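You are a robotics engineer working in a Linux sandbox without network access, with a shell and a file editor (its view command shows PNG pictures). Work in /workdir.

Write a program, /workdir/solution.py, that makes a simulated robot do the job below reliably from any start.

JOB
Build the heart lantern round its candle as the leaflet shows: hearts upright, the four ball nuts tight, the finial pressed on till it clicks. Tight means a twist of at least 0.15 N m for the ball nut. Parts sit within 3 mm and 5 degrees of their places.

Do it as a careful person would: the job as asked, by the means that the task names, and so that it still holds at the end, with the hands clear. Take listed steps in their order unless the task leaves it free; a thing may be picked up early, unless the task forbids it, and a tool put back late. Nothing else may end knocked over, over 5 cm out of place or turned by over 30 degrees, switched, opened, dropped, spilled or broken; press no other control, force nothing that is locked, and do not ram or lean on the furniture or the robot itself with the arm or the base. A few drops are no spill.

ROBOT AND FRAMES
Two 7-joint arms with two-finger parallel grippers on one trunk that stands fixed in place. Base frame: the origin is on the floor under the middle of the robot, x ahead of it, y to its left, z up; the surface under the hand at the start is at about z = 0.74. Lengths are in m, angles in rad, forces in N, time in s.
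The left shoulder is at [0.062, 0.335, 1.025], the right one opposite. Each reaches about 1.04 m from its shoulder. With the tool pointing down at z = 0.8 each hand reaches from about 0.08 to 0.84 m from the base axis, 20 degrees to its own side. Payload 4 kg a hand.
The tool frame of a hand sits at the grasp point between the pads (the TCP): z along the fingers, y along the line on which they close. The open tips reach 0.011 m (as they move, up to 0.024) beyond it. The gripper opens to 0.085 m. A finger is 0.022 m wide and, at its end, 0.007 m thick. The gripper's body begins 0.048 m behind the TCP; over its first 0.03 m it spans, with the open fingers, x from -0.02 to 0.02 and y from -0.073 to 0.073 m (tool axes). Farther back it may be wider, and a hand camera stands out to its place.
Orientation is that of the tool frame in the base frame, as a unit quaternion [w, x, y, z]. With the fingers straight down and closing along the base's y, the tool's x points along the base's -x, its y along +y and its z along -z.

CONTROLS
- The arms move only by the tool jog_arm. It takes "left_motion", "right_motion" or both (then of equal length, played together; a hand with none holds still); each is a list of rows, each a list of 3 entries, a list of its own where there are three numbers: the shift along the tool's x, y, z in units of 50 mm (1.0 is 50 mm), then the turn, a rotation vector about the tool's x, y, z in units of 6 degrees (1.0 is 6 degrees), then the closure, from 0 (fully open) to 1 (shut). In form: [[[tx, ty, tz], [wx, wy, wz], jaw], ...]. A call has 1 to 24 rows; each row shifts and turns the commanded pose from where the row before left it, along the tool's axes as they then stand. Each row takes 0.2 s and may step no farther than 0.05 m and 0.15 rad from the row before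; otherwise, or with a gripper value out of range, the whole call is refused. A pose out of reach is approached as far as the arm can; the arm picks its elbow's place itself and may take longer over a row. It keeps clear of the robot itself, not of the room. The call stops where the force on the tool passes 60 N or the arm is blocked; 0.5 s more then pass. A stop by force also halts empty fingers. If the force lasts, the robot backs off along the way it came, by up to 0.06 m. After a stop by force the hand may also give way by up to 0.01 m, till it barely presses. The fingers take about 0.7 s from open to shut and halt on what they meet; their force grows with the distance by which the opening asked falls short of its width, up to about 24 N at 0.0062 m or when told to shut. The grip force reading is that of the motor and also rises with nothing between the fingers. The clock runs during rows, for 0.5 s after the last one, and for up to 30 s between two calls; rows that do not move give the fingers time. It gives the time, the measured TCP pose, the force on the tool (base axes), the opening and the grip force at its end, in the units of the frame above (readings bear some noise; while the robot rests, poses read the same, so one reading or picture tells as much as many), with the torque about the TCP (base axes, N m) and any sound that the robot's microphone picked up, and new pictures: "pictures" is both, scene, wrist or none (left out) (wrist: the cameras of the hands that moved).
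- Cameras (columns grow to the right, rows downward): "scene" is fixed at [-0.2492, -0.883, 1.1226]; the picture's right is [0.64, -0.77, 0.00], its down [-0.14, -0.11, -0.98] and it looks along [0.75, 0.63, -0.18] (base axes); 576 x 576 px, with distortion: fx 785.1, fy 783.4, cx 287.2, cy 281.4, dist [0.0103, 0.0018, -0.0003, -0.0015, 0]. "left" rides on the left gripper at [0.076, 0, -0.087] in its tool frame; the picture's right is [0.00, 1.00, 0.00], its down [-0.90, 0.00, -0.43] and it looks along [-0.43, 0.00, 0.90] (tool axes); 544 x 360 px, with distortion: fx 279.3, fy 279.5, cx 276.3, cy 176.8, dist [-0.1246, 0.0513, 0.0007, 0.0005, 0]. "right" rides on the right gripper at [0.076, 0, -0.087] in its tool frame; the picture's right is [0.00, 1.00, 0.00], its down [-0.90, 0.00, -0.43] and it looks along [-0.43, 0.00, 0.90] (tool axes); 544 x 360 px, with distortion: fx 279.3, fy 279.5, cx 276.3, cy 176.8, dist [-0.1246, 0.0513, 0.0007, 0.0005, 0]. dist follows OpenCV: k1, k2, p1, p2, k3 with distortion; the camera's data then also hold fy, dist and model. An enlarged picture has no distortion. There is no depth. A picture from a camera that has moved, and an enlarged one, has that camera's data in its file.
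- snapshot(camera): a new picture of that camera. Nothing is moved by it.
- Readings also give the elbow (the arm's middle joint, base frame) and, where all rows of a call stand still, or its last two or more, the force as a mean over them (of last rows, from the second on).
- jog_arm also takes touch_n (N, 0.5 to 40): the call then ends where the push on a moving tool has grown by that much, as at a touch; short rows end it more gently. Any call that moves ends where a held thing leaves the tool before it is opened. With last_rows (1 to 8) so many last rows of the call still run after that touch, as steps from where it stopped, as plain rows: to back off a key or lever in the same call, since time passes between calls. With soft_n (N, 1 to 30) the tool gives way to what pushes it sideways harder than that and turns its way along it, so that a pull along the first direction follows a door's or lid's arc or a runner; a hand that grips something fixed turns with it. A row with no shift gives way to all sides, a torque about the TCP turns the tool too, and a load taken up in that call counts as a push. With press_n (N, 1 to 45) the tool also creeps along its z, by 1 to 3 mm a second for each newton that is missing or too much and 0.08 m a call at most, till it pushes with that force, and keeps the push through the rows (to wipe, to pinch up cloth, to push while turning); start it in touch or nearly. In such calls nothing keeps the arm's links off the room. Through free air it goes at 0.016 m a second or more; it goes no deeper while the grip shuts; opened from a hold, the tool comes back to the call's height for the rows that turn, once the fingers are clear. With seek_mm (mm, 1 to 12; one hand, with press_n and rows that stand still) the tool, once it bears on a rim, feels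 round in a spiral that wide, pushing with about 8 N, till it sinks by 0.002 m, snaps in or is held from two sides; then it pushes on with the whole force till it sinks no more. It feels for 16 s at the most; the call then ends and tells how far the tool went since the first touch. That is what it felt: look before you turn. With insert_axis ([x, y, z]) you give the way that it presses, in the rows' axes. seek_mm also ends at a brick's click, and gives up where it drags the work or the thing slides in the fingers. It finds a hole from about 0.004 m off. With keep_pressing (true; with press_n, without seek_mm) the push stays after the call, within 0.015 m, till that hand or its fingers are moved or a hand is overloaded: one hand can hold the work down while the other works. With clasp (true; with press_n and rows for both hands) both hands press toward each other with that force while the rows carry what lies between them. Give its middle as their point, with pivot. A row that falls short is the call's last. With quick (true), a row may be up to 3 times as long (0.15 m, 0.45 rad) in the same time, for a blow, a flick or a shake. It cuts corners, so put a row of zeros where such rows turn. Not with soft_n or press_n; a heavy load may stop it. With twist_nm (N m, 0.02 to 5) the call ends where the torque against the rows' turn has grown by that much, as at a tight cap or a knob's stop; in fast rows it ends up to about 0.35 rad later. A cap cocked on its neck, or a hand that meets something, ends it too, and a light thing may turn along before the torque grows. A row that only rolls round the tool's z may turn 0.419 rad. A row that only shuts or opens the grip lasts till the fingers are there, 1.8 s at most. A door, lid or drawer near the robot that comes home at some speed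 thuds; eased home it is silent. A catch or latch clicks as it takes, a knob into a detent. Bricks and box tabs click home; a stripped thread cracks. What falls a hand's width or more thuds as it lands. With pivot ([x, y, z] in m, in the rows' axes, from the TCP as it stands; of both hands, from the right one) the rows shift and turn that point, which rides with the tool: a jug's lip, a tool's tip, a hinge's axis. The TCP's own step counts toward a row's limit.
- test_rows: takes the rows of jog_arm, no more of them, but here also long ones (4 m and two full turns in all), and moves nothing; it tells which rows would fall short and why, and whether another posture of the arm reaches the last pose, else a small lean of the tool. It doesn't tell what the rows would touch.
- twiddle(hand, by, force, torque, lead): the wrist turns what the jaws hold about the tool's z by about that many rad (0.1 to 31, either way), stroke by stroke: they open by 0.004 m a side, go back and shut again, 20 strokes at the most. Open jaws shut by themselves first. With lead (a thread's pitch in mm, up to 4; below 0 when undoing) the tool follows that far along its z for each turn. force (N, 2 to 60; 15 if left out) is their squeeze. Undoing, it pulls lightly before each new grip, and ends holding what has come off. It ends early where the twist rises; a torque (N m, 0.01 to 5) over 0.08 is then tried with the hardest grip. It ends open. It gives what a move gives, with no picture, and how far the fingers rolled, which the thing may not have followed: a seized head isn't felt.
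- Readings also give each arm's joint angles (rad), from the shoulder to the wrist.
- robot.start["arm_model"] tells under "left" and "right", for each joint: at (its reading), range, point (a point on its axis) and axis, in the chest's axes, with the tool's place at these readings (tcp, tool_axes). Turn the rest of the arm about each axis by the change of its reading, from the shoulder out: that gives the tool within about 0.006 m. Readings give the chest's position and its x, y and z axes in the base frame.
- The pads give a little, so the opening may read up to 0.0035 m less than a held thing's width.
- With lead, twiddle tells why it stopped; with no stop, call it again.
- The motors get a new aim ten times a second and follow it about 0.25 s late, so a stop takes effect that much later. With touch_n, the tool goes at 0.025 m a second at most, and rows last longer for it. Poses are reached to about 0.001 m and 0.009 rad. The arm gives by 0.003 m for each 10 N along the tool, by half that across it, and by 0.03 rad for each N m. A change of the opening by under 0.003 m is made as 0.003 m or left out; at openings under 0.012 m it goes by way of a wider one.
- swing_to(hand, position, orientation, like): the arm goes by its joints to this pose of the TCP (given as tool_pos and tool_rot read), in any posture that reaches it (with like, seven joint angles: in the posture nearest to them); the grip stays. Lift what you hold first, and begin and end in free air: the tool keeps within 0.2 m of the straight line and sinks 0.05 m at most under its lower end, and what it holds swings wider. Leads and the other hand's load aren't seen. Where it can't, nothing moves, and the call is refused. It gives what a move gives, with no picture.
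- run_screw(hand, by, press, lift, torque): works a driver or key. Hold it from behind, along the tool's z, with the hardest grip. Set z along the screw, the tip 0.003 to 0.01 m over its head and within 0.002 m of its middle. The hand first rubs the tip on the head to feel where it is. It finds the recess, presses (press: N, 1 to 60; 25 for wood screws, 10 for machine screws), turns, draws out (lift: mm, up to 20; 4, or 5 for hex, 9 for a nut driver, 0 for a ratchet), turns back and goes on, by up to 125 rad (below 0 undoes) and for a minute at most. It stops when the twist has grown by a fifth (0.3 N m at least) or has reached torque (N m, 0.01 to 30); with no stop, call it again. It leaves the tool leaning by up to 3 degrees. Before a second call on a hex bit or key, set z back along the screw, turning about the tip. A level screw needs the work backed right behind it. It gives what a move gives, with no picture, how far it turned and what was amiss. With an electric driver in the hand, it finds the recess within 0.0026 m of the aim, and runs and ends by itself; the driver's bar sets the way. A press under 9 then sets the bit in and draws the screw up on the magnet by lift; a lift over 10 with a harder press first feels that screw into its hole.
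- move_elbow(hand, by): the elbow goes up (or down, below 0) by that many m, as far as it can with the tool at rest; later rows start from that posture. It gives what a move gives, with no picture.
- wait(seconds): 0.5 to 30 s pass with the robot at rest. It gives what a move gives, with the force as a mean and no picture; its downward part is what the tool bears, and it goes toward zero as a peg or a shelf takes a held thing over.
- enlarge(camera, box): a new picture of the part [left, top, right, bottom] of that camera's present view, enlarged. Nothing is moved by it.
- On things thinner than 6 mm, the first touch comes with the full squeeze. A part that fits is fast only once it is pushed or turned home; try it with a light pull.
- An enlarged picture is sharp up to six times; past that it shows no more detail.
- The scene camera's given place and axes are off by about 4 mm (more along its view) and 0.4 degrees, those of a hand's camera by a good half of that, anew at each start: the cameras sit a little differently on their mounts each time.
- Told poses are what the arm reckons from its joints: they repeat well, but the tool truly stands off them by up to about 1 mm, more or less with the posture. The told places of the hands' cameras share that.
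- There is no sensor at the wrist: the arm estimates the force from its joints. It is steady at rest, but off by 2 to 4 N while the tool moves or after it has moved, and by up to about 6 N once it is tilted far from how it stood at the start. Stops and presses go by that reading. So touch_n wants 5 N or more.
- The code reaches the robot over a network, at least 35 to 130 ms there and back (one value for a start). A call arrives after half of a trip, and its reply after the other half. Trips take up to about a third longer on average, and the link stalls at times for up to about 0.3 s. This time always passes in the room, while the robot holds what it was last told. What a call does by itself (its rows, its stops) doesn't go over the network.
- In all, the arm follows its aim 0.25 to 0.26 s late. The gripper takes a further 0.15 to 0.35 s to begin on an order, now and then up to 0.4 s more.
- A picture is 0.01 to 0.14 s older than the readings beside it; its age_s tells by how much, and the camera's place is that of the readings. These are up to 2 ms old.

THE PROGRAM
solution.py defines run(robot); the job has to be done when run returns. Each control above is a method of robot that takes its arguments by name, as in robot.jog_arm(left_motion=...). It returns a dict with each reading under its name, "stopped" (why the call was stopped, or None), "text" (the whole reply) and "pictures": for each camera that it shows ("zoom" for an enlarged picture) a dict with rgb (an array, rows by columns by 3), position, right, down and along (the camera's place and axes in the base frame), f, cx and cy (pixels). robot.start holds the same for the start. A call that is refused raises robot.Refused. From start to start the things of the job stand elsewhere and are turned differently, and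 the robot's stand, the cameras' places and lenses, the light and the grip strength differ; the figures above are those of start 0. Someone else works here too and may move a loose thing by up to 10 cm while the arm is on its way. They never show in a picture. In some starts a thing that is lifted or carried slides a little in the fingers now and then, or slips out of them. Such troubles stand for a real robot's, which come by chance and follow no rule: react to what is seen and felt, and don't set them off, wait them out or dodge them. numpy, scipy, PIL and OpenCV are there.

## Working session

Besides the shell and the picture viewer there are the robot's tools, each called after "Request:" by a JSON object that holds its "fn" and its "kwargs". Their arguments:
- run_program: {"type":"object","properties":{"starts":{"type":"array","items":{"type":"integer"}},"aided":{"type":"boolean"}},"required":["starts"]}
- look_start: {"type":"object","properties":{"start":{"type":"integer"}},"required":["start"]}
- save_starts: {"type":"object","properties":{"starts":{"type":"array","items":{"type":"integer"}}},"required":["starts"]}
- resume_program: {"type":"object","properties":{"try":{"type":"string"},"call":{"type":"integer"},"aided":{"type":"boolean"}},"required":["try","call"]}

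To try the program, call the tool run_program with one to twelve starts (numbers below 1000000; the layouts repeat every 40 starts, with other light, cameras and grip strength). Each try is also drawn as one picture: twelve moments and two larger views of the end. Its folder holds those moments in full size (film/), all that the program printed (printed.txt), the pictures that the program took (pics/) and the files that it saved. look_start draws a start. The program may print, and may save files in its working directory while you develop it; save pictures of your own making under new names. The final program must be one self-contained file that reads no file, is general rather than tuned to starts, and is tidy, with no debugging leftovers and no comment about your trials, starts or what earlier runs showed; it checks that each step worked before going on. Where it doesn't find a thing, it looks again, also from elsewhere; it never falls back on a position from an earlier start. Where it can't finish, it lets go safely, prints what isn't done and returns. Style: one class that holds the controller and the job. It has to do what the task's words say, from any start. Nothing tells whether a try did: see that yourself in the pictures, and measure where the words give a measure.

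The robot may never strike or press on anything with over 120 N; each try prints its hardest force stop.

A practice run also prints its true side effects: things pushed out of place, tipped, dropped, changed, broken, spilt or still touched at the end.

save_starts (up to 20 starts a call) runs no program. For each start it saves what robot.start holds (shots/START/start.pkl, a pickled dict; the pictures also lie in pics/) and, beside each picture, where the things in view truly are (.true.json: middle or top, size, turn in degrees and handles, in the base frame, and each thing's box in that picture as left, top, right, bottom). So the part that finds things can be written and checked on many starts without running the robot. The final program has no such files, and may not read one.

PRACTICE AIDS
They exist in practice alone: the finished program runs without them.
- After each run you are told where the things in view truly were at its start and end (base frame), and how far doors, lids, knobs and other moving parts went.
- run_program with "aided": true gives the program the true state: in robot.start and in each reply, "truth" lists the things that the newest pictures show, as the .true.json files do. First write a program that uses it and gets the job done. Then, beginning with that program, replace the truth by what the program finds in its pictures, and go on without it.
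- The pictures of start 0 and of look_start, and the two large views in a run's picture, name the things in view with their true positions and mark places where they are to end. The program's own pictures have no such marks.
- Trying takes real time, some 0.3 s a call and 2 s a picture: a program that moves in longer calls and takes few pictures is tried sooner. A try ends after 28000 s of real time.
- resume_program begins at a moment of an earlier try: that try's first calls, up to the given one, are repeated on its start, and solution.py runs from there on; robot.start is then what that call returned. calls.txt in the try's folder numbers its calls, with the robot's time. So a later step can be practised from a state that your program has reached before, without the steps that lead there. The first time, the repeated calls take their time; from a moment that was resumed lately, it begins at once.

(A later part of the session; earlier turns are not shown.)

Request:
{"fn": "run_program", "kwargs": {"starts": [121,122,123,124,125,128,130,132,134,139,126,129]}}

```text
start 121: the program ran to its end; ended at 1556 s after 905 calls; force stops 5, the hardest at 60 N; side effects: lantern post is still touched; picture: runs/035_start121/film.png
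truly, at the start (base frame, m): lantern base middle [0.563, -0.055, 0.749], turned -108.0 degrees; corner post middle [0.651, 0.381, 0.821], turned -91.0 degrees; red heart panel middle [0.679, -0.271, 0.807], turned -93.0 degrees; corner post middle [0.65, 0.323, 0.821], turned -91.0 degrees; pink heart panel middle [0.672, -0.398, 0.807], turned -93.0 degrees; corner post middle [0.649, 0.265, 0.821], turned -91.0 degrees; red heart panel middle [0.617, -0.396, 0.807], turned -93.0 degrees; corner post middle [0.647, 0.207, 0.821], turned -91.0 degrees; pink heart panel middle [0.624, -0.268, 0.807], turned -93.0 degrees; gold candle cup middle [0.554, 0.296, 0.769], turned -91.0 degrees; battery pillar candle middle [0.556, 0.376, 0.799], turned -91.0 degrees; lantern roof middle [0.489, -0.325, 0.787], turned -93.0 degrees; ball nut middle [0.377, 0.24, 0.751], turned 86.0 degrees; ball nut middle [0.657, 0.459, 0.751], turned -107.0 degrees; ball nut middle [0.441, -0.03, 0.751], turned 80.0 degrees; ball nut middle [0.382, 0.05, 0.751], turned 28.0 degrees
truly, at the end (base frame, m): lantern base middle [0.471, 0.002, 0.749], turned -96.0 degrees; corner post middle [0.422, 0.062, 0.824], turned 84.0 degrees; red heart panel middle [0.678, -0.271, 0.807], turned -93.0 degrees; corner post middle [0.531, 0.051, 0.824], turned -6.0 degrees; pink heart panel middle [0.672, -0.399, 0.807], turned -93.0 degrees; corner post middle [0.52, -0.059, 0.824], turned -96.0 degrees; red heart panel middle [0.411, -0.134, 0.742], turned -2.0 degrees; corner post middle [0.411, -0.047, 0.825], turned 175.0 degrees; pink heart panel middle [0.623, -0.269, 0.807], turned -93.0 degrees; gold candle cup middle [0.554, 0.296, 0.769], turned -91.0 degrees; battery pillar candle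 middle [0.556, 0.376, 0.799], turned -91.0 degrees; lantern roof middle [0.488, -0.327, 0.787], turned -93.0 degrees; ball nut middle [0.377, 0.24, 0.751], turned 86.0 degrees; ball nut middle [0.472, 0.229, 0.766], turned 111.0 degrees; ball nut middle [0.461, 0.34, 0.766], turned 74.0 degrees; heart finial middle [0.637, 0.104, 0.747], turned 0.0 degrees
-0.1,0.2  STOP 2: the held thing left the tool 
  RECOVERED red panel #581-600 (367.0,-144.5,743.0) y-42.0 t89.9 -> (415.3,-134.5,743.1) y178.1 t89.9
  RECOVERED red panel #607-625 (367.0,-144.5,743.1) y138.1 t89.9 -> (410.5,-133.7,742.7) y-1.9 t89.9
  RECOVERED red panel #633-652 (367.0,-143.7,742.7) y-31.9 t89.9 -> (410.4,-133.7,742.3) y-1.9 t89.9
  #655 t1113 r  (412.9,-83.5,799.2) y87.9 t0.4 F [1.2, 1.9, -0.9] Mz 0.13 w84.9 q-0.4,0.6  STOP 8: the force on the tool passed its limit at 60 N (the readings are from after the stop) 
  TROUBLE #655 the right hand was stopped on its way | advance>fit_panel>lift_by_rim>drag>travel
  RECOVERED red panel #662-682 (367.0,-143.7,742.3) y-31.9 t89.9 -> (410.5,-133.6,743.0) y-1.9 t89.9
  RECOVERED red panel #689-708 (367.0,-143.6,743.0) y-31.9 t89.9 -> (410.5,-133.7,742.9) y-1.9 t90.0
  #712 t1215 r  (411.7,-84.0,800.4) y88.1 t0.5 F [-0.2, 0.9, 0.1] Mz 0.15 w84.9 q-0.3,0.6  STOP 8: the force on the tool passed its limit at 60 N (the readings are from after the stop) 
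  TROUBLE #712 the right hand was stopped on its way | advance>fit_panel>lift_by_rim>drag>travel
  #715 t1221 r  (412.8,-84.2,800.2) y88.1 t0.7 F [0.7, 1.9, 1.9] Mz 0.16 w84.9 q-0.4,0.6  STOP 7: the force on the tool passed its limit at 60 N (the readings are from after the stop) 
  TROUBLE #715 the right hand was stopped on its way | advance>fit_panel>lift_by_rim>drag>travel
  RECOVERED red panel #722-741 (367.0,-143.7,742.9) y-31.9 t90.0 -> (410.4,-133.6,742.3) y-1.9 t89.9
  RECOVERED red panel #748-767 (367.0,-143.6,742.3) y-31.9 t89.9 -> (410.5,-133.6,743.2) y-1.9 t90.0
  RECOVERED red panel #774-793 (367.0,-143.6,743.2) y-31.9 t90.0 -> (410.6,-133.7,743.5) y-1.9 t90.0
  RECOVERED red panel #801-820 (367.0,-143.7,743.5) y-31.9 t90.0 -> (410.6,-133.9,743.2) y178.1 t89.9
  RECOVERED red panel #827-847 (367.0,-143.9,743.2) y148.1 t89.9 -> (410.6,-133.8,743.0) y-2.0 t89.9
  RECOVERED red panel #854-873 (367.0,-143.8,743.0) y-32.0 t89.9 -> (410.5,-133.6,743.5) y178.1 t90.0
  RECOVERED red panel #880-899 (367.0,-143.6,743.5) y148.1 t90.0 -> (410.5,-133.7,743.0) y-1.9 t90.0
  #902 t1555 r  (413.0,-83.7,799.3) y88.1 t0.0 F [1.2, 1.5, 1.1] Mz 0.26 w84.9 q-0.3,0.7  STOP 8: the force on the tool passed its limit at 60 N (the readings are from after the stop) 
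  TROUBLE #902 the right hand was stopped on its way | advance>fit_panel>lift_by_rim>drag>travel
GAVE UP in red panel 1
== CKPT trouble call 905 t 1555.3 real 3610
== CKPT end call 905 t 1555.3 real 3610

start 122: the program ran to its end; ended at 1072 s after 635 calls; force stops 0; side effects: none; picture: runs/035_start122/film.png
truly, at the start (base frame, m): lantern base middle [0.515, -0.033, 0.749], turned -3.0 degrees; corner post middle [0.658, 0.382, 0.821], turned -91.0 degrees; red heart panel middle [0.657, -0.237, 0.807], turned -77.0 degrees; corner post middle [0.658, 0.324, 0.821], turned -91.0 degrees; pink heart panel middle [0.685, -0.362, 0.807], turned -77.0 degrees; corner post middle [0.657, 0.266, 0.821], turned -91.0 degrees; red heart panel middle [0.631, -0.374, 0.807], turned -77.0 degrees; corner post middle [0.656, 0.208, 0.821], turned -91.0 degrees; pink heart panel middle [0.604, -0.249, 0.807], turned -77.0 degrees; gold candle cup middle [0.562, 0.296, 0.769], turned -91.0 degrees; battery pillar candle middle [0.547, 0.091, 0.784], turned 142.0 degrees; lantern roof middle [0.489, -0.34, 0.787], turned -77.0 degrees; ball nut middle [0.613, 0.473, 0.751], turned -176.0 degrees; ball nut middle [0.696, 0.078, 0.751], turned -69.0 degrees; ball nut middle [0.554, 0.373, 0.766], turned -88.0 degrees; ball nut middle [0.365, 0.171, 0.751], turned 138.0 degrees
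truly, at the end (base frame, m): lantern base middle [0.477, 0.001, 0.749], turned -8.0 degrees; corner post middle [0.43, 0.063, 0.824], turned 84.0 degrees; red heart panel middle [0.659, -0.237, 0.807], turned -77.0 degrees; corner post middle [0.539, 0.048, 0.824], turned -8.0 degrees; pink heart panel middle [0.486, 0.056, 0.822], turned 172.0 degrees; corner post middle [0.524, -0.061, 0.824], turned -98.0 degrees; red heart panel middle [0.532, -0.006, 0.822], turned -98.0 degrees; corner post middle [0.415, -0.046, 0.824], turned 172.0 degrees; pink heart panel middle [0.47, -0.053, 0.822], turned -8.0 degrees; gold candle cup middle [0.562, 0.296, 0.769], turned -91.0 degrees; battery pillar candle middle [0.468, 0.229, 0.799], turned 157.0 degrees; lantern roof middle [0.489, -0.34, 0.787], turned -77.0 degrees; ball nut middle [0.613, 0.473, 0.751], turned -176.0 degrees; ball nut middle [0.696, 0.078, 0.751], turned -69.0 degrees; ball nut middle [0.554, 0.373, 0.766], turned -88.0 degrees; ball nut middle [0.365, 0.171, 0.751], turned 138.0 degrees
layout 2
  #177 t284 r  (566.7,-104.7,1055.1) y46.3 t0.2 F [0.2, -1.4, -1.7] Mz 0.07 w34.0 q-0.3,0.3   {'heard': 'thud'}
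  TROUBLE #177 dropped on purpose at (568.2,-104.8,940.0) y46.1 t0.1 | stretch>attempt>advance>fit_panel>find_grooves
  RECOVERED red panel #178-197 (568.1,-104.8,1004.0) y46.1 t0.1 -> (557.3,-84.8,801.7) y-154.1 t15.2
  RIM #198 left tips [-32. 110.] head -110 down 69 lean 0
  STOOD #226 (467.0,340.0,819.0) y60.0 t0.0 hold [  0.4  -0.3 116. ]
  #254 t402 r  (551.0,-164.7,1054.2) y-42.5 t0.1 F [2.1, 0.5, -0.1] Mz -0.18 w34.0 q0.4,-0.9   {'heard': 'thud'}
  TROUBLE #254 dropped on purpose at (552.8,-165.7,940.0) y-42.5 t0.1 | stretch>attempt>advance>fit_panel>find_grooves
  RECOVERED pink panel #255-273 (552.9,-165.8,1004.0) y-42.5 t0.1 -> (469.6,-140.3,765.8) y-137.1 t89.0
  RECOVERED pink panel #280-300 (413.0,-150.3,765.8) y-137.1 t89.0 -> (439.0,-152.0,766.4) y-150.0 t87.2
  RECOVERED pink panel #307-325 (363.0,-132.0,766.4) y-120.0 t87.2 -> (382.7,-130.6,751.5) y-164.7 t83.3
  RECOVERED pink panel #332-351 (363.0,-140.6,751.5) y-164.7 t83.3 -> (376.7,-137.7,742.1) y-164.9 t89.7
  RIM #352 right tips [ 32. 112.] head -59 down 30 lean 30
  STOOD #375 (427.0,-180.0,804.0) y150.0 t0.0 hold [  4.2  -0.3 115.5]
  CAUGHT #391
  TROUBLE #420 dropped on purpose at (645.3,-279.5,940.0) y-100.1 t0.2 | stretch>attempt>advance>fit_panel>find_grooves
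  RECOVERED pink panel #421-439 (645.3,-279.2,1004.0) y-100.1 t0.2 -> (749.0,-364.6,760.4) y-179.4 t86.5
  RECOVERED pink panel #446-464 (793.0,-384.6,760.4) y-179.4 t86.5 -> (766.5,-377.8,742.6) y-166.8 t89.9
  RECOVERED pink panel #471-489 (773.0,-497.8,742.6) y-176.8 t89.9 -> (783.0,-500.1,742.2) y-178.1 t90.0
  RECOVERED pink panel #496-514 (663.0,-570.1,742.2) y-178.1 t90.0 -> (665.8,-572.6,742.3) y165.0 t90.0
  RECOVERED pink panel #521-540 (543.0,-572.6,742.3) y165.0 t90.0 -> (546.8,-572.7,742.2) y166.0 t89.9
  RECOVERED pink panel #547-565 (423.0,-572.7,742.2) y166.0 t89.9 -> (424.7,-573.4,742.4) y166.7 t89.8
  RECOVERED pink panel #573-591 (363.0,-473.4,742.4) y176.7 t89.8 -> (362.7,-474.5,742.5) y177.1 t89.8
  RIM #592 right tips [ 32. 110.] head 72 down 15 lean 15
  STOOD #618 (417.0,-180.0,804.0) y0.0 t0.0 hold [  0.6   0.3 115.7]
== CKPT end call 635 t 1072.4 real 2388

start 123: the program ran to its end; ended at 1007 s after 643 calls; force stops 0; side effects: none; picture: runs/035_start123/film.png
truly, at the start (base frame, m): lantern base middle [0.636, 0.016, 0.749], turned -4.0 degrees; corner post middle [0.686, 0.491, 0.821], turned -81.0 degrees; red heart panel middle [0.736, -0.195, 0.807], turned -98.0 degrees; corner post middle [0.696, 0.434, 0.821], turned -81.0 degrees; pink heart panel middle [0.718, -0.322, 0.807], turned -98.0 degrees; corner post middle [0.705, 0.377, 0.821], turned -81.0 degrees; red heart panel middle [0.664, -0.314, 0.807], turned -98.0 degrees; corner post middle [0.714, 0.32, 0.821], turned -81.0 degrees; pink heart panel middle [0.682, -0.188, 0.807], turned -98.0 degrees; gold candle cup middle [0.606, 0.39, 0.769], turned -81.0 degrees; battery pillar candle middle [0.594, 0.469, 0.799], turned -81.0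 degrees; lantern roof middle [0.542, -0.233, 0.787], turned -98.0 degrees; ball nut middle [0.46, 0.481, 0.766], turned 98.0 degrees; ball nut middle [0.44, 0.085, 0.751], turned 136.0 degrees; ball nut middle [0.421, 0.21, 0.751], turned 12.0 degrees; ball nut middle [0.522, 0.111, 0.751], turned -144.0 degrees
truly, at the end (base frame, m): lantern base middle [0.486, -0.013, 0.749], turned -4.0 degrees; corner post middle [0.435, 0.046, 0.824], turned 86.0 degrees; red heart panel middle [0.736, -0.195, 0.807], turned -98.0 degrees; corner post middle [0.549, 0.038, 0.825], turned -4.0 degrees; pink heart panel middle [0.718, -0.322, 0.807], turned -98.0 degrees; corner post middle [0.542, -0.072, 0.825], turned -94.0 degrees; red heart panel middle [0.545, -0.016, 0.822], turned -94.0 degrees; corner post middle [0.421, -0.069, 0.827], turned 176.0 degrees; pink heart panel middle [0.48, -0.03, 0.781], turned 4.0 degrees; gold candle cup middle [0.606, 0.39, 0.769], turned -81.0 degrees; battery pillar candle middle [0.594, 0.469, 0.799], turned -81.0 degrees; lantern roof middle [0.542, -0.233, 0.787], turned -98.0 degrees; ball nut middle [0.46, 0.481, 0.766], turned 98.0 degrees; ball nut middle [0.507, 0.389, 0.766], turned 166.0 degrees; ball nut middle [0.578, 0.319, 0.766], turned 27.0 degrees; ball nut middle [0.518, 0.308, 0.766], turned -114.0 degrees
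layout 3
  #186 t286 r  (614.8,-174.0,1053.8) y85.4 t0.4 F [2.8, -0.6, -2.5] Mz 0.01 w33.9 q-0.2,1.2   {'heard': 'thud'}
  TROUBLE #186 dropped on purpose at (615.7,-174.7,940.0) y-94.7 t0.1 | stretch>attempt>advance>fit_panel>find_grooves
  RECOVERED red panel #187-205 (615.7,-174.8,1004.0) y-94.7 t0.1 -> (613.5,-19.6,753.2) y41.0 t84.1
  RECOVERED red panel #212-235 (663.0,30.4,753.2) y41.0 t84.1 -> (655.0,21.1,741.6) y39.9 t90.0
  RECOVERED red panel #244-265 (603.0,141.1,741.6) y59.9 t90.0 -> (609.0,137.3,741.7) y60.1 t89.8
  RECOVERED red panel #301-324 (493.0,147.3,741.7) y90.1 t89.8 -> (497.6,146.5,741.9) y90.1 t89.9
  RECOVERED red panel #351-373 (413.0,146.5,741.9) y90.1 t89.9 -> (413.2,146.7,741.8) y-88.8 t89.9
  RIM #374 left tips [ 32. 110.] head 61 down 15 lean 15
  STOOD #400 (657.0,330.0,805.5) y45.0 t90.0 hold [ 42.9   0.  121.2]
  STOOD #418 (517.0,190.0,804.0) y45.0 t0.0 hold [  0.2  -0.2 115.3]
  #448 t710 r  (565.2,-102.4,1054.3) y-35.0 t0.3 F [2.4, -0.6, -2.4] Mz 0.05 w33.9 q0.1,-1.0   {'heard': 'thud'}
  TROUBLE #448 dropped on purpose at (565.4,-101.8,940.0) y-35.2 t0.1 | stretch>attempt>advance>fit_panel>find_grooves
  RECOVERED pink panel #449-468 (565.3,-101.7,1004.0) y-35.2 t0.1 -> (488.9,-23.8,791.1) y28.1 t89.9
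  fit53 sight #494 (500.1,-91.8,791.1) y3.0 t88.2 d [-4.4 -2.   3. ] q0.30
  fit54 sight #494 (492.6,35.9,795.1) y-177.0 t88.2 d [-0.5 -1.6  0.9] q0.30
  fit55 confirm #503 (441.1,-21.2,746.2) y89.6 t0.0 d [ 0.9  1.1 -0.8] q0.16
  fit56 sight #522 (500.2,-91.6,790.7) y2.6 t87.5 d [-5.4 -0.3 -4.5] q0.30
  fit57 sight #522 (493.4,36.1,796.2) y-177.4 t87.5 d [2.  0.4 8.1] q0.30
  fit58 sight #545 (489.7,34.9,787.4) y6.6 t86.9 d [-2.1 -0.8  0.7] q0.28
  fit59 sight #545 (503.1,-92.2,794.4) y-173.4 t86.9 d [-1.5 -1.1 -4.8] q0.28
  fit60 sight #599 (486.5,36.1,785.2) y10.4 t63.7 d [-7.1 -0.   1.3] q0.20
  fit61 sight #599 (499.0,-78.0,841.9) y-169.6 t63.7 d [-4.7 -1.5 -2.1] q0.20
  TROUBLE #640 the pink panel wasn't found again | lift_by_rim>drag>_recover>recover>hunt
GAVE UP in pink panel 1
== CKPT trouble call 643 t 1003.3 real 2226
== CKPT end call 643 t 1003.3 real 2226

start 124: the program ran to its end; ended at 731 s after 460 calls; force stops 0; side effects: lantern panel on the floor; picture: runs/035_start124/film.png
truly, at the start (base frame, m): lantern base middle [0.559, -0.103, 0.749], turned -169.0 degrees; corner post middle [0.645, 0.337, 0.821], turned -90.0 degrees; red heart panel middle [0.673, -0.339, 0.807], turned -94.0 degrees; corner post middle [0.645, 0.279, 0.821], turned -90.0 degrees; pink heart panel middle [0.664, -0.466, 0.807], turned -94.0 degrees; corner post middle [0.645, 0.221, 0.821], turned -90.0 degrees; red heart panel middle [0.609, -0.462, 0.807], turned -94.0 degrees; corner post middle [0.645, 0.163, 0.821], turned -90.0 degrees; pink heart panel middle [0.619, -0.334, 0.807], turned -94.0 degrees; gold candle cup middle [0.55, 0.25, 0.769], turned -90.0 degrees; battery pillar candle middle [0.55, 0.33, 0.799], turned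 -90.0 degrees; lantern roof middle [0.482, -0.388, 0.787], turned -94.0 degrees; ball nut middle [0.45, 0.423, 0.751], turned -118.0 degrees; ball nut middle [0.377, 0.381, 0.751], turned 28.0 degrees; ball nut middle [0.492, 0.104, 0.751], turned -57.0 degrees; ball nut middle [0.421, 0.003, 0.751], turned -136.0 degrees
truly, at the end (base frame, m): lantern base middle [0.49, -0.009, 0.749], turned 180.0 degrees; corner post middle [0.428, 0.135, 0.764], turned -169.0 degrees; red heart panel middle [0.673, -0.339, 0.807], turned -94.0 degrees; corner post middle [0.546, 0.046, 0.824], turned 1.0 degrees; pink heart panel middle [0.664, -0.466, 0.807], turned -94.0 degrees; corner post middle [0.545, -0.064, 0.824], turned -90.0 degrees; red heart panel middle [0.546, -0.009, 0.822], turned 90.0 degrees; corner post middle [0.435, -0.064, 0.824], turned 179.0 degrees; gold candle cup middle [0.55, 0.25, 0.769], turned -90.0 degrees; battery pillar candle middle [0.55, 0.33, 0.799], turned -90.0 degrees; lantern roof middle [0.482, -0.388, 0.787], turned -94.0 degrees; ball nut middle [0.45, 0.423, 0.751], turned -118.0 degrees; ball nut middle [0.377, 0.381, 0.751], turned 28.0 degrees; ball nut middle [0.459, 0.3, 0.766], turned -92.0 degrees; heart finial middle [0.712, 0.049, 0.747], turned -175.0 degrees; panel board middle [0.544, -0.393, 0.755], turned -94.0 degrees
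layout 4
  #190 t309 r  (568.9,-172.6,1055.7) y22.8 t0.2 F [-0.2, -1.4, -0.4] Mz -0.02 w34.0 q-0.1,0.1   {'heard': 'thud'}
  TROUBLE #190 dropped on purpose at (568.1,-172.6,940.0) y23.2 t0.2 | stretch>attempt>advance>fit_panel>find_grooves
  RECOVERED red panel #191-210 (568.4,-172.7,1004.0) y23.2 t0.2 -> (552.4,-139.3,751.2) y1.6 t80.7
  RECOVERED red panel #217-236 (495.0,-169.3,751.2) y1.6 t80.7 -> (516.4,-155.1,741.8) y-0.7 t89.9
  RECOVERED red panel #243-261 (395.0,-165.1,741.8) y-0.7 t89.9 -> (397.5,-167.2,741.9) y-6.3 t90.0
  RECOVERED red panel #268-287 (365.0,-167.2,741.9) y-6.3 t90.0 -> (366.4,-167.3,741.8) y-5.5 t89.9
  RIM #288 right tips [-33. 111.] head -65 down 29 lean 30
  STOOD #311 (529.0,-200.0,804.0) y60.0 t0.0 hold [ -2.6  -0.  115.9]
  #339 t567 r  (510.7,-105.5,1053.8) y-14.9 t0.2 F [0.2, -0.2, -0.1] Mz 0.02 w34.0 q-0.0,-0.7   {'heard': 'thud, thud, thud'}
  TROUBLE #339 dropped on purpose at (510.6,-105.6,940.0) y-14.9 t0.0 | stretch>attempt>advance>fit_panel>find_grooves
  #341 t569 r  (510.7,-105.8,1110.1) y-14.9 t0.2 F [1.1, 0.1, -2.9] Mz -0.14 w34.0 q0.0,-0.7   {'heard': 'thud, thud'}
  TROUBLE #457 the pink panel wasn't found again | regroup>regroup>_recover>recover>hunt
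GAVE UP in pink panel 1
== CKPT trouble call 460 t 727.8 real 1540
== CKPT end call 460 t 727.8 real 1540

start 125: the program ran to its end; ended at 1049 s after 648 calls; force stops 0; side effects: none; picture: runs/035_start125/film.png
truly, at the start (base frame, m): lantern base middle [0.589, -0.041, 0.749], turned -41.0 degrees; corner post middle [0.724, 0.391, 0.821], turned -91.0 degrees; red heart panel middle [0.745, -0.283, 0.807], turned -89.0 degrees; corner post middle [0.723, 0.333, 0.821], turned -91.0 degrees; pink heart panel middle [0.746, -0.411, 0.807], turned -89.0 degrees; corner post middle [0.722, 0.275, 0.821], turned -91.0 degrees; red heart panel middle [0.691, -0.412, 0.807], turned -89.0 degrees; corner post middle [0.72, 0.217, 0.821], turned -91.0 degrees; pink heart panel middle [0.69, -0.284, 0.807], turned -89.0 degrees; gold candle cup middle [0.627, 0.306, 0.769], turned -91.0 degrees; battery pillar candle middle [0.672, 0.122, 0.784], turned 83.0 degrees; lantern roof middle [0.558, -0.349, 0.787], turned -89.0 degrees; ball nut middle [0.65, 0.465, 0.751], turned 167.0 degrees; ball nut middle [0.42, 0.196, 0.751], turned 146.0 degrees; ball nut middle [0.424, 0.442, 0.751], turned 173.0 degrees; ball nut middle [0.424, 0.334, 0.751], turned 13.0 degrees
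truly, at the end (base frame, m): lantern base middle [0.49, 0.0, 0.749], turned 0.0 degrees; corner post middle [0.435, 0.054, 0.824], turned 91.0 degrees; red heart panel middle [0.745, -0.283, 0.807], turned -89.0 degrees; corner post middle [0.545, 0.055, 0.824], turned 0.0 degrees; pink heart panel middle [0.489, 0.055, 0.822], turned -180.0 degrees; corner post middle [0.545, -0.055, 0.824], turned -90.0 degrees; red heart panel middle [0.544, 0.0, 0.822], turned -90.0 degrees; corner post middle [0.435, -0.056, 0.824], turned -180.0 degrees; pink heart panel middle [0.49, -0.056, 0.822], turned 0.0 degrees; gold candle cup middle [0.627, 0.306, 0.769], turned -91.0 degrees; battery pillar candle middle [0.672, 0.122, 0.784], turned 83.0 degrees; lantern roof middle [0.558, -0.349, 0.787], turned -89.0 degrees; ball nut middle [0.42, 0.196, 0.751], turned 146.0 degrees; ball nut middle [0.424, 0.442, 0.751], turned 173.0 degrees; ball nut middle [0.424, 0.334, 0.751], turned 13.0 degrees; heart finial middle [0.512, 0.245, 0.762], turned 76.0 degrees
0.0 t0.0 hold [ -1.9  -0.2 116. ]
  #273 t419 r  (583.3,-161.7,1054.0) y-41.7 t0.1 F [0.4, -3.0, -0.4] Mz -0.02 w34.0 q0.2,-1.0   {'heard': 'thud'}
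  TROUBLE #273 dropped on purpose at (581.9,-159.9,940.0) y-41.5 t0.1 | stretch>attempt>advance>fit_panel>find_grooves
  RECOVERED pink panel #274-292 (581.9,-160.0,1004.0) y-41.5 t0.1 -> (474.9,-133.1,752.5) y-126.7 t85.5
  RECOVERED pink panel #299-319 (413.0,-153.1,752.5) y-126.7 t85.5 -> (413.6,-148.8,742.4) y-167.5 t89.7
  RIM #320 right tips [ 32. 110.] head -62 down 15 lean 15
  STOOD #345 (607.0,-170.0,804.0) y0.0 t0.0 hold [  1.4   0.3 114.6]
  #346 t536 r  (607.0,-171.2,1004.2) y0.2 t0.3 F [-1.1, -2.0, 0.2] Mz -0.04 w0.0 q0.5,-0.1  STOP 4: the held thing left the tool 
  TROUBLE #346 the pink panel slipped from the fingers | carry>settle>travel>follow>check_hold
  RECOVERED pink panel #347-365 (605.7,-170.7,953.7) y0.1 t0.0 -> (595.9,-118.3,751.8) y16.1 t80.7
  RECOVERED pink panel #372-390 (553.0,-148.3,751.8) y16.1 t80.7 -> (572.3,-138.5,742.4) y10.4 t89.8
  #398 t627 r  (454.6,-199.8,785.0) y90.5 t0.3 F [-1.0, -1.5, -0.9] Mz 0.04 w84.7 q-0.1,1.2  STOP 2: the held thing left the tool 
  RECOVERED pink panel #398-417 (453.0,-148.5,742.4) y0.4 t89.8 -> (460.1,-147.7,742.4) y0.4 t89.8
  RECOVERED pink panel #424-443 (413.0,-147.7,742.4) y0.4 t89.8 -> (416.0,-147.9,742.7) y-7.1 t90.0
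  RIM #444 right tips [-32.  37.] head -52 down 14 lean 15
  STOOD #468 (647.0,-130.0,804.0) y75.0 t0.0 hold [  0.2   0.4 115.1]
  fit58 sight #475 (486.5,-56.2,936.7) y0.7 t1.3 d [-2.9 -1.  -3.2] q0.46
  SIGHT #475 pink panel [-1.   1.  27.2] 0.6deg q0.97
  #495 t792 r  (671.9,-279.5,1054.6) y64.8 t0.0 F [0.5, -2.9, -1.5] Mz 0.0 w34.0 q0.2,1.1   {'heard': 'thud'}
  TROUBLE #495 dropped on purpose at (672.8,-277.8,940.0) y-115.3 t0.0 | stretch>attempt>advance>fit_panel>find_grooves
  RECOVERED pink panel #496-514 (672.8,-277.8,1004.0) y-115.3 t0.0 -> (604.3,-273.4,780.1) y-92.8 t89.4
  RECOVERED pink panel #521-539 (543.0,-213.4,780.1) y-92.8 t89.4 -> (545.6,-205.5,764.4) y-89.4 t89.8
  RECOVERED pink panel #546-565 (483.0,-155.5,764.4) y-89.4 t89.8 -> (513.3,-173.9,742.6) y-89.4 t89.5
  RECOVERED pink panel #572-591 (413.0,-153.9,742.6) y-89.4 t89.5 -> (414.5,-151.8,742.4) y-87.2 t89.8
  RIM #592 right tips [-32. 110.] head -72 down 14 lean 15
  STOOD #615 (477.0,-180.0,790.5) y150.0 t90.0 hold [-42.8   0.  121.4]
  STOOD #632 (607.0,-170.0,804.0) y60.0 t0.0 hold [ -0.9   0.3 115.1]
== CKPT end call 648 t 1049.0 real 2321

start 128: the program ran to its end; ended at 448 s after 274 calls; force stops 5, the hardest at 96 N; side effects: lantern post is still touched; picture: runs/035_start128/film.png
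truly, at the start (base frame, m): lantern base middle [0.502, -0.105, 0.749], turned -175.0 degrees; corner post middle [0.645, 0.337, 0.821], turned -90.0 degrees; red heart panel middle [0.693, -0.312, 0.807], turned -89.0 degrees; corner post middle [0.645, 0.279, 0.821], turned -90.0 degrees; pink heart panel middle [0.695, -0.44, 0.807], turned -89.0 degrees; corner post middle [0.645, 0.221, 0.821], turned -90.0 degrees; red heart panel middle [0.64, -0.44, 0.807], turned -89.0 degrees; corner post middle [0.645, 0.163, 0.821], turned -90.0 degrees; pink heart panel middle [0.638, -0.312, 0.807], turned -89.0 degrees; gold candle cup middle [0.55, 0.25, 0.769], turned -90.0 degrees; battery pillar candle middle [0.55, 0.33, 0.799], turned -90.0 degrees; lantern roof middle [0.507, -0.378, 0.787], turned -89.0 degrees; ball nut middle [0.503, 0.105, 0.751], turned -136.0 degrees; ball nut middle [0.487, 0.299, 0.766], turned -108.0 degrees; ball nut middle [0.6, 0.092, 0.751], turned -140.0 degrees; ball nut middle [0.402, 0.415, 0.751], turned 16.0 degrees
truly, at the end (base frame, m): lantern base middle [0.491, -0.01, 0.749], turned -180.0 degrees; corner post middle [0.435, 0.045, 0.824], turned 91.0 degrees; red heart panel middle [0.693, -0.312, 0.807], turned -89.0 degrees; corner post middle [0.545, 0.045, 0.824], turned 1.0 degrees; pink heart panel middle [0.695, -0.44, 0.807], turned -89.0 degrees; corner post middle [0.546, -0.064, 0.824], turned -90.0 degrees; red heart panel middle [0.452, -0.162, 0.742], turned 143.0 degrees; corner post middle [0.435, -0.063, 0.825], turned -180.0 degrees; pink heart panel middle [0.637, -0.312, 0.807], turned -89.0 degrees; gold candle cup middle [0.55, 0.25, 0.769], turned -90.0 degrees; battery pillar candle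 middle [0.55, 0.33, 0.799], turned -90.0 degrees; lantern roof middle [0.507, -0.378, 0.787], turned -89.0 degrees; ball nut middle [0.588, 0.191, 0.766], turned -58.0 degrees; ball nut middle [0.487, 0.299, 0.766], turned -108.0 degrees; ball nut middle [0.467, 0.251, 0.766], turned -125.0 degrees; ball nut middle [0.402, 0.415, 0.751], turned 16.0 degrees
layout 8
  TROUBLE #207 dropped on purpose at (599.0,-251.7,940.0) y-10.8 t0.1 | stretch>attempt>advance>fit_panel>find_grooves
  RECOVERED red panel #208-227 (598.9,-251.6,1004.0) y-10.8 t0.1 -> (490.5,-120.9,754.0) y146.9 t82.6
  RECOVERED red panel #234-252 (435.0,-170.9,754.0) y146.9 t82.6 -> (452.0,-162.0,741.8) y142.8 t89.9
  #255 t420 r  (491.2,-111.0,850.1) y53.6 t6.5 F [0.3, -0.5, 2.7] Mz 0.26 w85.3 q-0.5,0.3  STOP 8: the force on the tool passed its limit at 88 N (the readings are from after the stop) 
  TROUBLE #255 the right hand was stopped on its way | advance>fit_panel>lift_by_rim>drag>travel
  #259 t427 r  (491.4,-114.6,852.4) y53.3 t4.8 F [-1.4, 3.7, 4.4] Mz 0.04 w85.3 q-0.5,0.3  STOP 7: the force on the tool passed its limit at 96 N (the readings are from after the stop) 
  TROUBLE #259 the right hand was stopped on its way | advance>fit_panel>lift_by_rim>drag>travel
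  #263 t434 r  (492.3,-114.1,853.2) y53.0 t4.6 F [-2.4, 2.5, 2.5] Mz 0.07 w85.3 q-0.5,0.3  STOP 7: the force on the tool passed its limit at 95 N (the readings are from after the stop) 
  TROUBLE #263 the right hand was stopped on its way | advance>fit_panel>lift_by_rim>drag>travel
  #267 t441 r  (495.5,-120.8,852.5) y52.6 t3.1 F [-0.5, -3.1, 4.4] Mz 0.03 w85.3 q-0.5,0.2  STOP 7: the force on the tool passed its limit at 83 N (the readings are from after the stop) 
  TROUBLE #267 the right hand was stopped on its way | advance>fit_panel>lift_by_rim>drag>travel
  #271 t448 r  (490.3,-116.5,851.2) y53.3 t3.4 F [0.2, -1.2, -0.9] Mz 0.2 w85.3 q-0.5,0.2  STOP 7: the force on the tool passed its limit at 82 N (the readings are from after the stop) 
  TROUBLE #271 the right hand was stopped on its way | advance>fit_panel>lift_by_rim>drag>travel
GAVE UP in red panel 1
== CKPT trouble call 274 t 448.1 real 1042
== CKPT end call 274 t 448.1 real 1042

start 130: the program ran to its end; ended at 212 s after 141 calls; force stops 0; side effects: none; picture: runs/035_start130/film.png
truly, at the start (base frame, m): lantern base middle [0.67, -0.092, 0.749], turned 94.0 degrees; corner post middle [0.717, 0.357, 0.821], turned -94.0 degrees; red heart panel middle [0.784, -0.323, 0.807], turned -90.0 degrees; corner post middle [0.713, 0.299, 0.821], turned -94.0 degrees; pink heart panel middle [0.783, -0.451, 0.807], turned -90.0 degrees; corner post middle [0.709, 0.241, 0.821], turned -94.0 degrees; red heart panel middle [0.728, -0.45, 0.807], turned -90.0 degrees; corner post middle [0.704, 0.183, 0.821], turned -94.0 degrees; pink heart panel middle [0.729, -0.322, 0.807], turned -90.0 degrees; gold candle cup middle [0.616, 0.277, 0.769], turned -94.0 degrees; battery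 pillar candle middle [0.622, 0.357, 0.799], turned -94.0 degrees; lantern roof middle [0.596, -0.386, 0.787], turned -90.0 degrees; ball nut middle [0.512, 0.03, 0.751], turned 121.0 degrees; ball nut middle [0.746, 0.112, 0.751], turned -149.0 degrees; ball nut middle [0.806, 0.354, 0.751], turned -107.0 degrees; ball nut middle [0.505, 0.429, 0.751], turned 88.0 degrees
truly, at the end (base frame, m): lantern base middle [0.67, -0.092, 0.749], turned 94.0 degrees; corner post middle [0.717, 0.357, 0.821], turned -94.0 degrees; red heart panel middle [0.784, -0.323, 0.807], turned -90.0 degrees; corner post middle [0.713, 0.299, 0.821], turned -94.0 degrees; pink heart panel middle [0.783, -0.451, 0.807], turned -90.0 degrees; corner post middle [0.709, 0.241, 0.821], turned -94.0 degrees; red heart panel middle [0.728, -0.45, 0.807], turned -90.0 degrees; corner post middle [0.704, 0.183, 0.821], turned -94.0 degrees; pink heart panel middle [0.729, -0.322, 0.807], turned -90.0 degrees; gold candle cup middle [0.616, 0.277, 0.769], turned -94.0 degrees; battery pillar candle middle [0.622, 0.357, 0.799], turned -94.0 degrees; lantern roof middle [0.596, -0.386, 0.787], turned -90.0 degrees; ball nut middle [0.512, 0.03, 0.751], turned 121.0 degrees; ball nut middle [0.746, 0.112, 0.751], turned -149.0 degrees; ball nut middle [0.806, 0.354, 0.751], turned -107.0 degrees; ball nut middle [0.505, 0.429, 0.751], turned 88.0 degrees
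  #27 t45 l  (480.2,-305.5,1086.3) y1.6 t30.7 F [0.3, 1.9, -0.5] Mz -0.14 w85.1 q-0.1,-1.1  STOP 5: the arm was blocked 
  TROUBLE #27 the left hand was stopped on its way | attempt>advance>survey>calibrate>travel
  #49 t77 l  (478.1,-305.1,1088.2) y1.8 t30.9 F [-1.2, 3.2, 1.7] Mz -0.13 w85.1 q-0.1,-1.1  STOP 5: the arm was blocked (hand on the other arm) 
  TROUBLE #49 the left hand was stopped on its way | attempt>advance>survey>calibrate>travel
  #71 t110 l  (480.2,-305.4,1087.6) y2.0 t30.6 F [-0.9, 4.2, 0.6] Mz -0.22 w85.1 q-0.0,-1.1  STOP 5: the arm was blocked (hand on the other arm) 
  TROUBLE #71 the left hand was stopped on its way | attempt>advance>survey>calibrate>travel
  #94 t145 l  (478.9,-303.9,1080.9) y2.1 t30.1 F [-0.4, 7.0, 2.3] Mz -0.42 w85.1 q-0.0,-1.1  STOP 5: the arm was blocked (hand on the other arm) 
  TROUBLE #94 the left hand was stopped on its way | attempt>advance>survey>calibrate>travel
  #116 t179 l  (480.2,-303.4,1096.0) y2.4 t31.7 F [-1.2, 5.8, 7.9] Mz -0.27 w84.8 q0.0,-1.1  STOP 5: the arm was blocked (hand on the other arm) 
  TROUBLE #116 the left hand was stopped on its way | attempt>advance>survey>calibrate>travel
  #138 t212 l  (477.0,-305.0,1085.2) y1.5 t30.0 F [-0.8, 6.0, 3.6] Mz -0.32 w84.8 q0.0,-1.1  STOP 5: the arm was blocked 
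  TROUBLE #138 the left hand was stopped on its way | attempt>advance>survey>calibrate>travel
GAVE UP in finding the parts
== CKPT trouble call 141 t 212.0 real 404

start 132: the program ran to its end; ended at 348 s after 225 calls; force stops 5, the hardest at 83 N; side effects: none; picture: runs/035_start132/film.png
truly, at the start (base frame, m): lantern base middle [0.588, -0.039, 0.749], turned -47.0 degrees; corner post middle [0.645, 0.394, 0.821], turned -86.0 degrees; red heart panel middle [0.658, -0.242, 0.807], turned -83.0 degrees; corner post middle [0.649, 0.336, 0.821], turned -86.0 degrees; pink heart panel middle [0.674, -0.369, 0.807], turned -83.0 degrees; corner post middle [0.652, 0.278, 0.821], turned -86.0 degrees; red heart panel middle [0.62, -0.376, 0.807], turned -83.0 degrees; corner post middle [0.656, 0.221, 0.821], turned -86.0 degrees; pink heart panel middle [0.603, -0.249, 0.807], turned -83.0 degrees; gold candle cup middle [0.556, 0.301, 0.769], turned -86.0 degrees; battery pillar candle middle [0.551, 0.381, 0.799], turned -86.0 degrees; lantern roof middle [0.48, -0.329, 0.787], turned -83.0 degrees; ball nut middle [0.563, 0.46, 0.751], turned -168.0 degrees; ball nut middle [0.455, 0.264, 0.766], turned -134.0 degrees; ball nut middle [0.695, 0.437, 0.751], turned 164.0 degrees; ball nut middle [0.47, 0.126, 0.751], turned 104.0 degrees
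truly, at the end (base frame, m): lantern base middle [0.49, 0.0, 0.749], turned -90.0 degrees; corner post middle [0.435, 0.054, 0.825], turned 91.0 degrees; red heart panel middle [0.658, -0.242, 0.807], turned -83.0 degrees; corner post middle [0.546, 0.055, 0.825], turned 1.0 degrees; pink heart panel middle [0.674, -0.369, 0.807], turned -83.0 degrees; corner post middle [0.545, -0.055, 0.825], turned -90.0 degrees; red heart panel middle [0.618, 0.016, 0.742], turned 176.0 degrees; corner post middle [0.436, -0.056, 0.825], turned -180.0 degrees; pink heart panel middle [0.603, -0.249, 0.807], turned -83.0 degrees; gold candle cup middle [0.556, 0.301, 0.769], turned -86.0 degrees; battery pillar candle middle [0.551, 0.381, 0.799], turned -86.0 degrees; lantern roof middle [0.48, -0.329, 0.787], turned -83.0 degrees; ball nut middle [0.455, 0.264, 0.766], turned -134.0 degrees; ball nut middle [0.695, 0.437, 0.751], turned 164.0 degrees; ball nut middle [0.457, 0.352, 0.766], turned 134.0 degrees; heart finial middle [0.668, 0.111, 0.747], turned -77.0 degrees
layout 12
  TROUBLE #176 dropped on purpose at (547.7,-15.7,940.0) y83.3 t0.0 | stretch>attempt>advance>fit_panel>find_grooves
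  RECOVERED red panel #177-200 (547.7,-15.7,1004.0) y83.3 t0.0 -> (617.7,15.6,742.1) y-3.9 t89.9
  #206 t320 l  (630.2,63.1,848.1) y-94.3 t4.0 F [-0.5, -0.3, -1.1] Mz 0.01 w85.1 q-0.5,1.0  STOP 8: the force on the tool passed its limit at 73 N (the readings are from after the stop) 
  TROUBLE #206 the left hand was stopped on its way | advance>fit_panel>lift_by_rim>drag>travel
  #210 t327 l  (631.6,64.6,848.5) y-94.2 t4.0 F [1.8, 0.2, 0.6] Mz -0.09 w85.1 q-0.5,1.0  STOP 6: the force on the tool passed its limit at 83 N (the readings are from after the stop) 
  TROUBLE #210 the left hand was stopped on its way | advance>fit_panel>lift_by_rim>drag>travel
  #214 t334 l  (634.4,62.2,851.1) y-94.0 t2.2 F [-0.4, 0.6, -1.3] Mz -0.07 w85.1 q-0.5,1.0  STOP 6: the force on the tool passed its limit at 77 N (the readings are from after the stop) 
  TROUBLE #214 the left hand was stopped on its way | advance>fit_panel>lift_by_rim>drag>travel
  #218 t341 l  (632.5,62.4,850.4) y-94.3 t2.5 F [-0.6, -0.7, -1.3] Mz -0.05 w85.1 q-0.5,1.0  STOP 6: the force on the tool passed its limit at 71 N (the readings are from after the stop) 
  TROUBLE #218 the left hand was stopped on its way | advance>fit_panel>lift_by_rim>drag>travel
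  #222 t348 l  (631.1,64.9,848.4) y-93.8 t3.0 F [-1.3, 1.4, -1.3] Mz -0.05 w85.1 q-0.5,1.0  STOP 6: the force on the tool passed its limit at 73 N (the readings are from after the stop) 
  TROUBLE #222 the left hand was stopped on its way | advance>fit_panel>lift_by_rim>drag>travel
GAVE UP in red panel 1
== CKPT trouble call 225 t 347.8 real 778
== CKPT end call 225 t 347.8 real 778

start 134: the program ran to its end; ended at 545 s after 350 calls; force stops 0; side effects: none; picture: runs/035_start134/film.png
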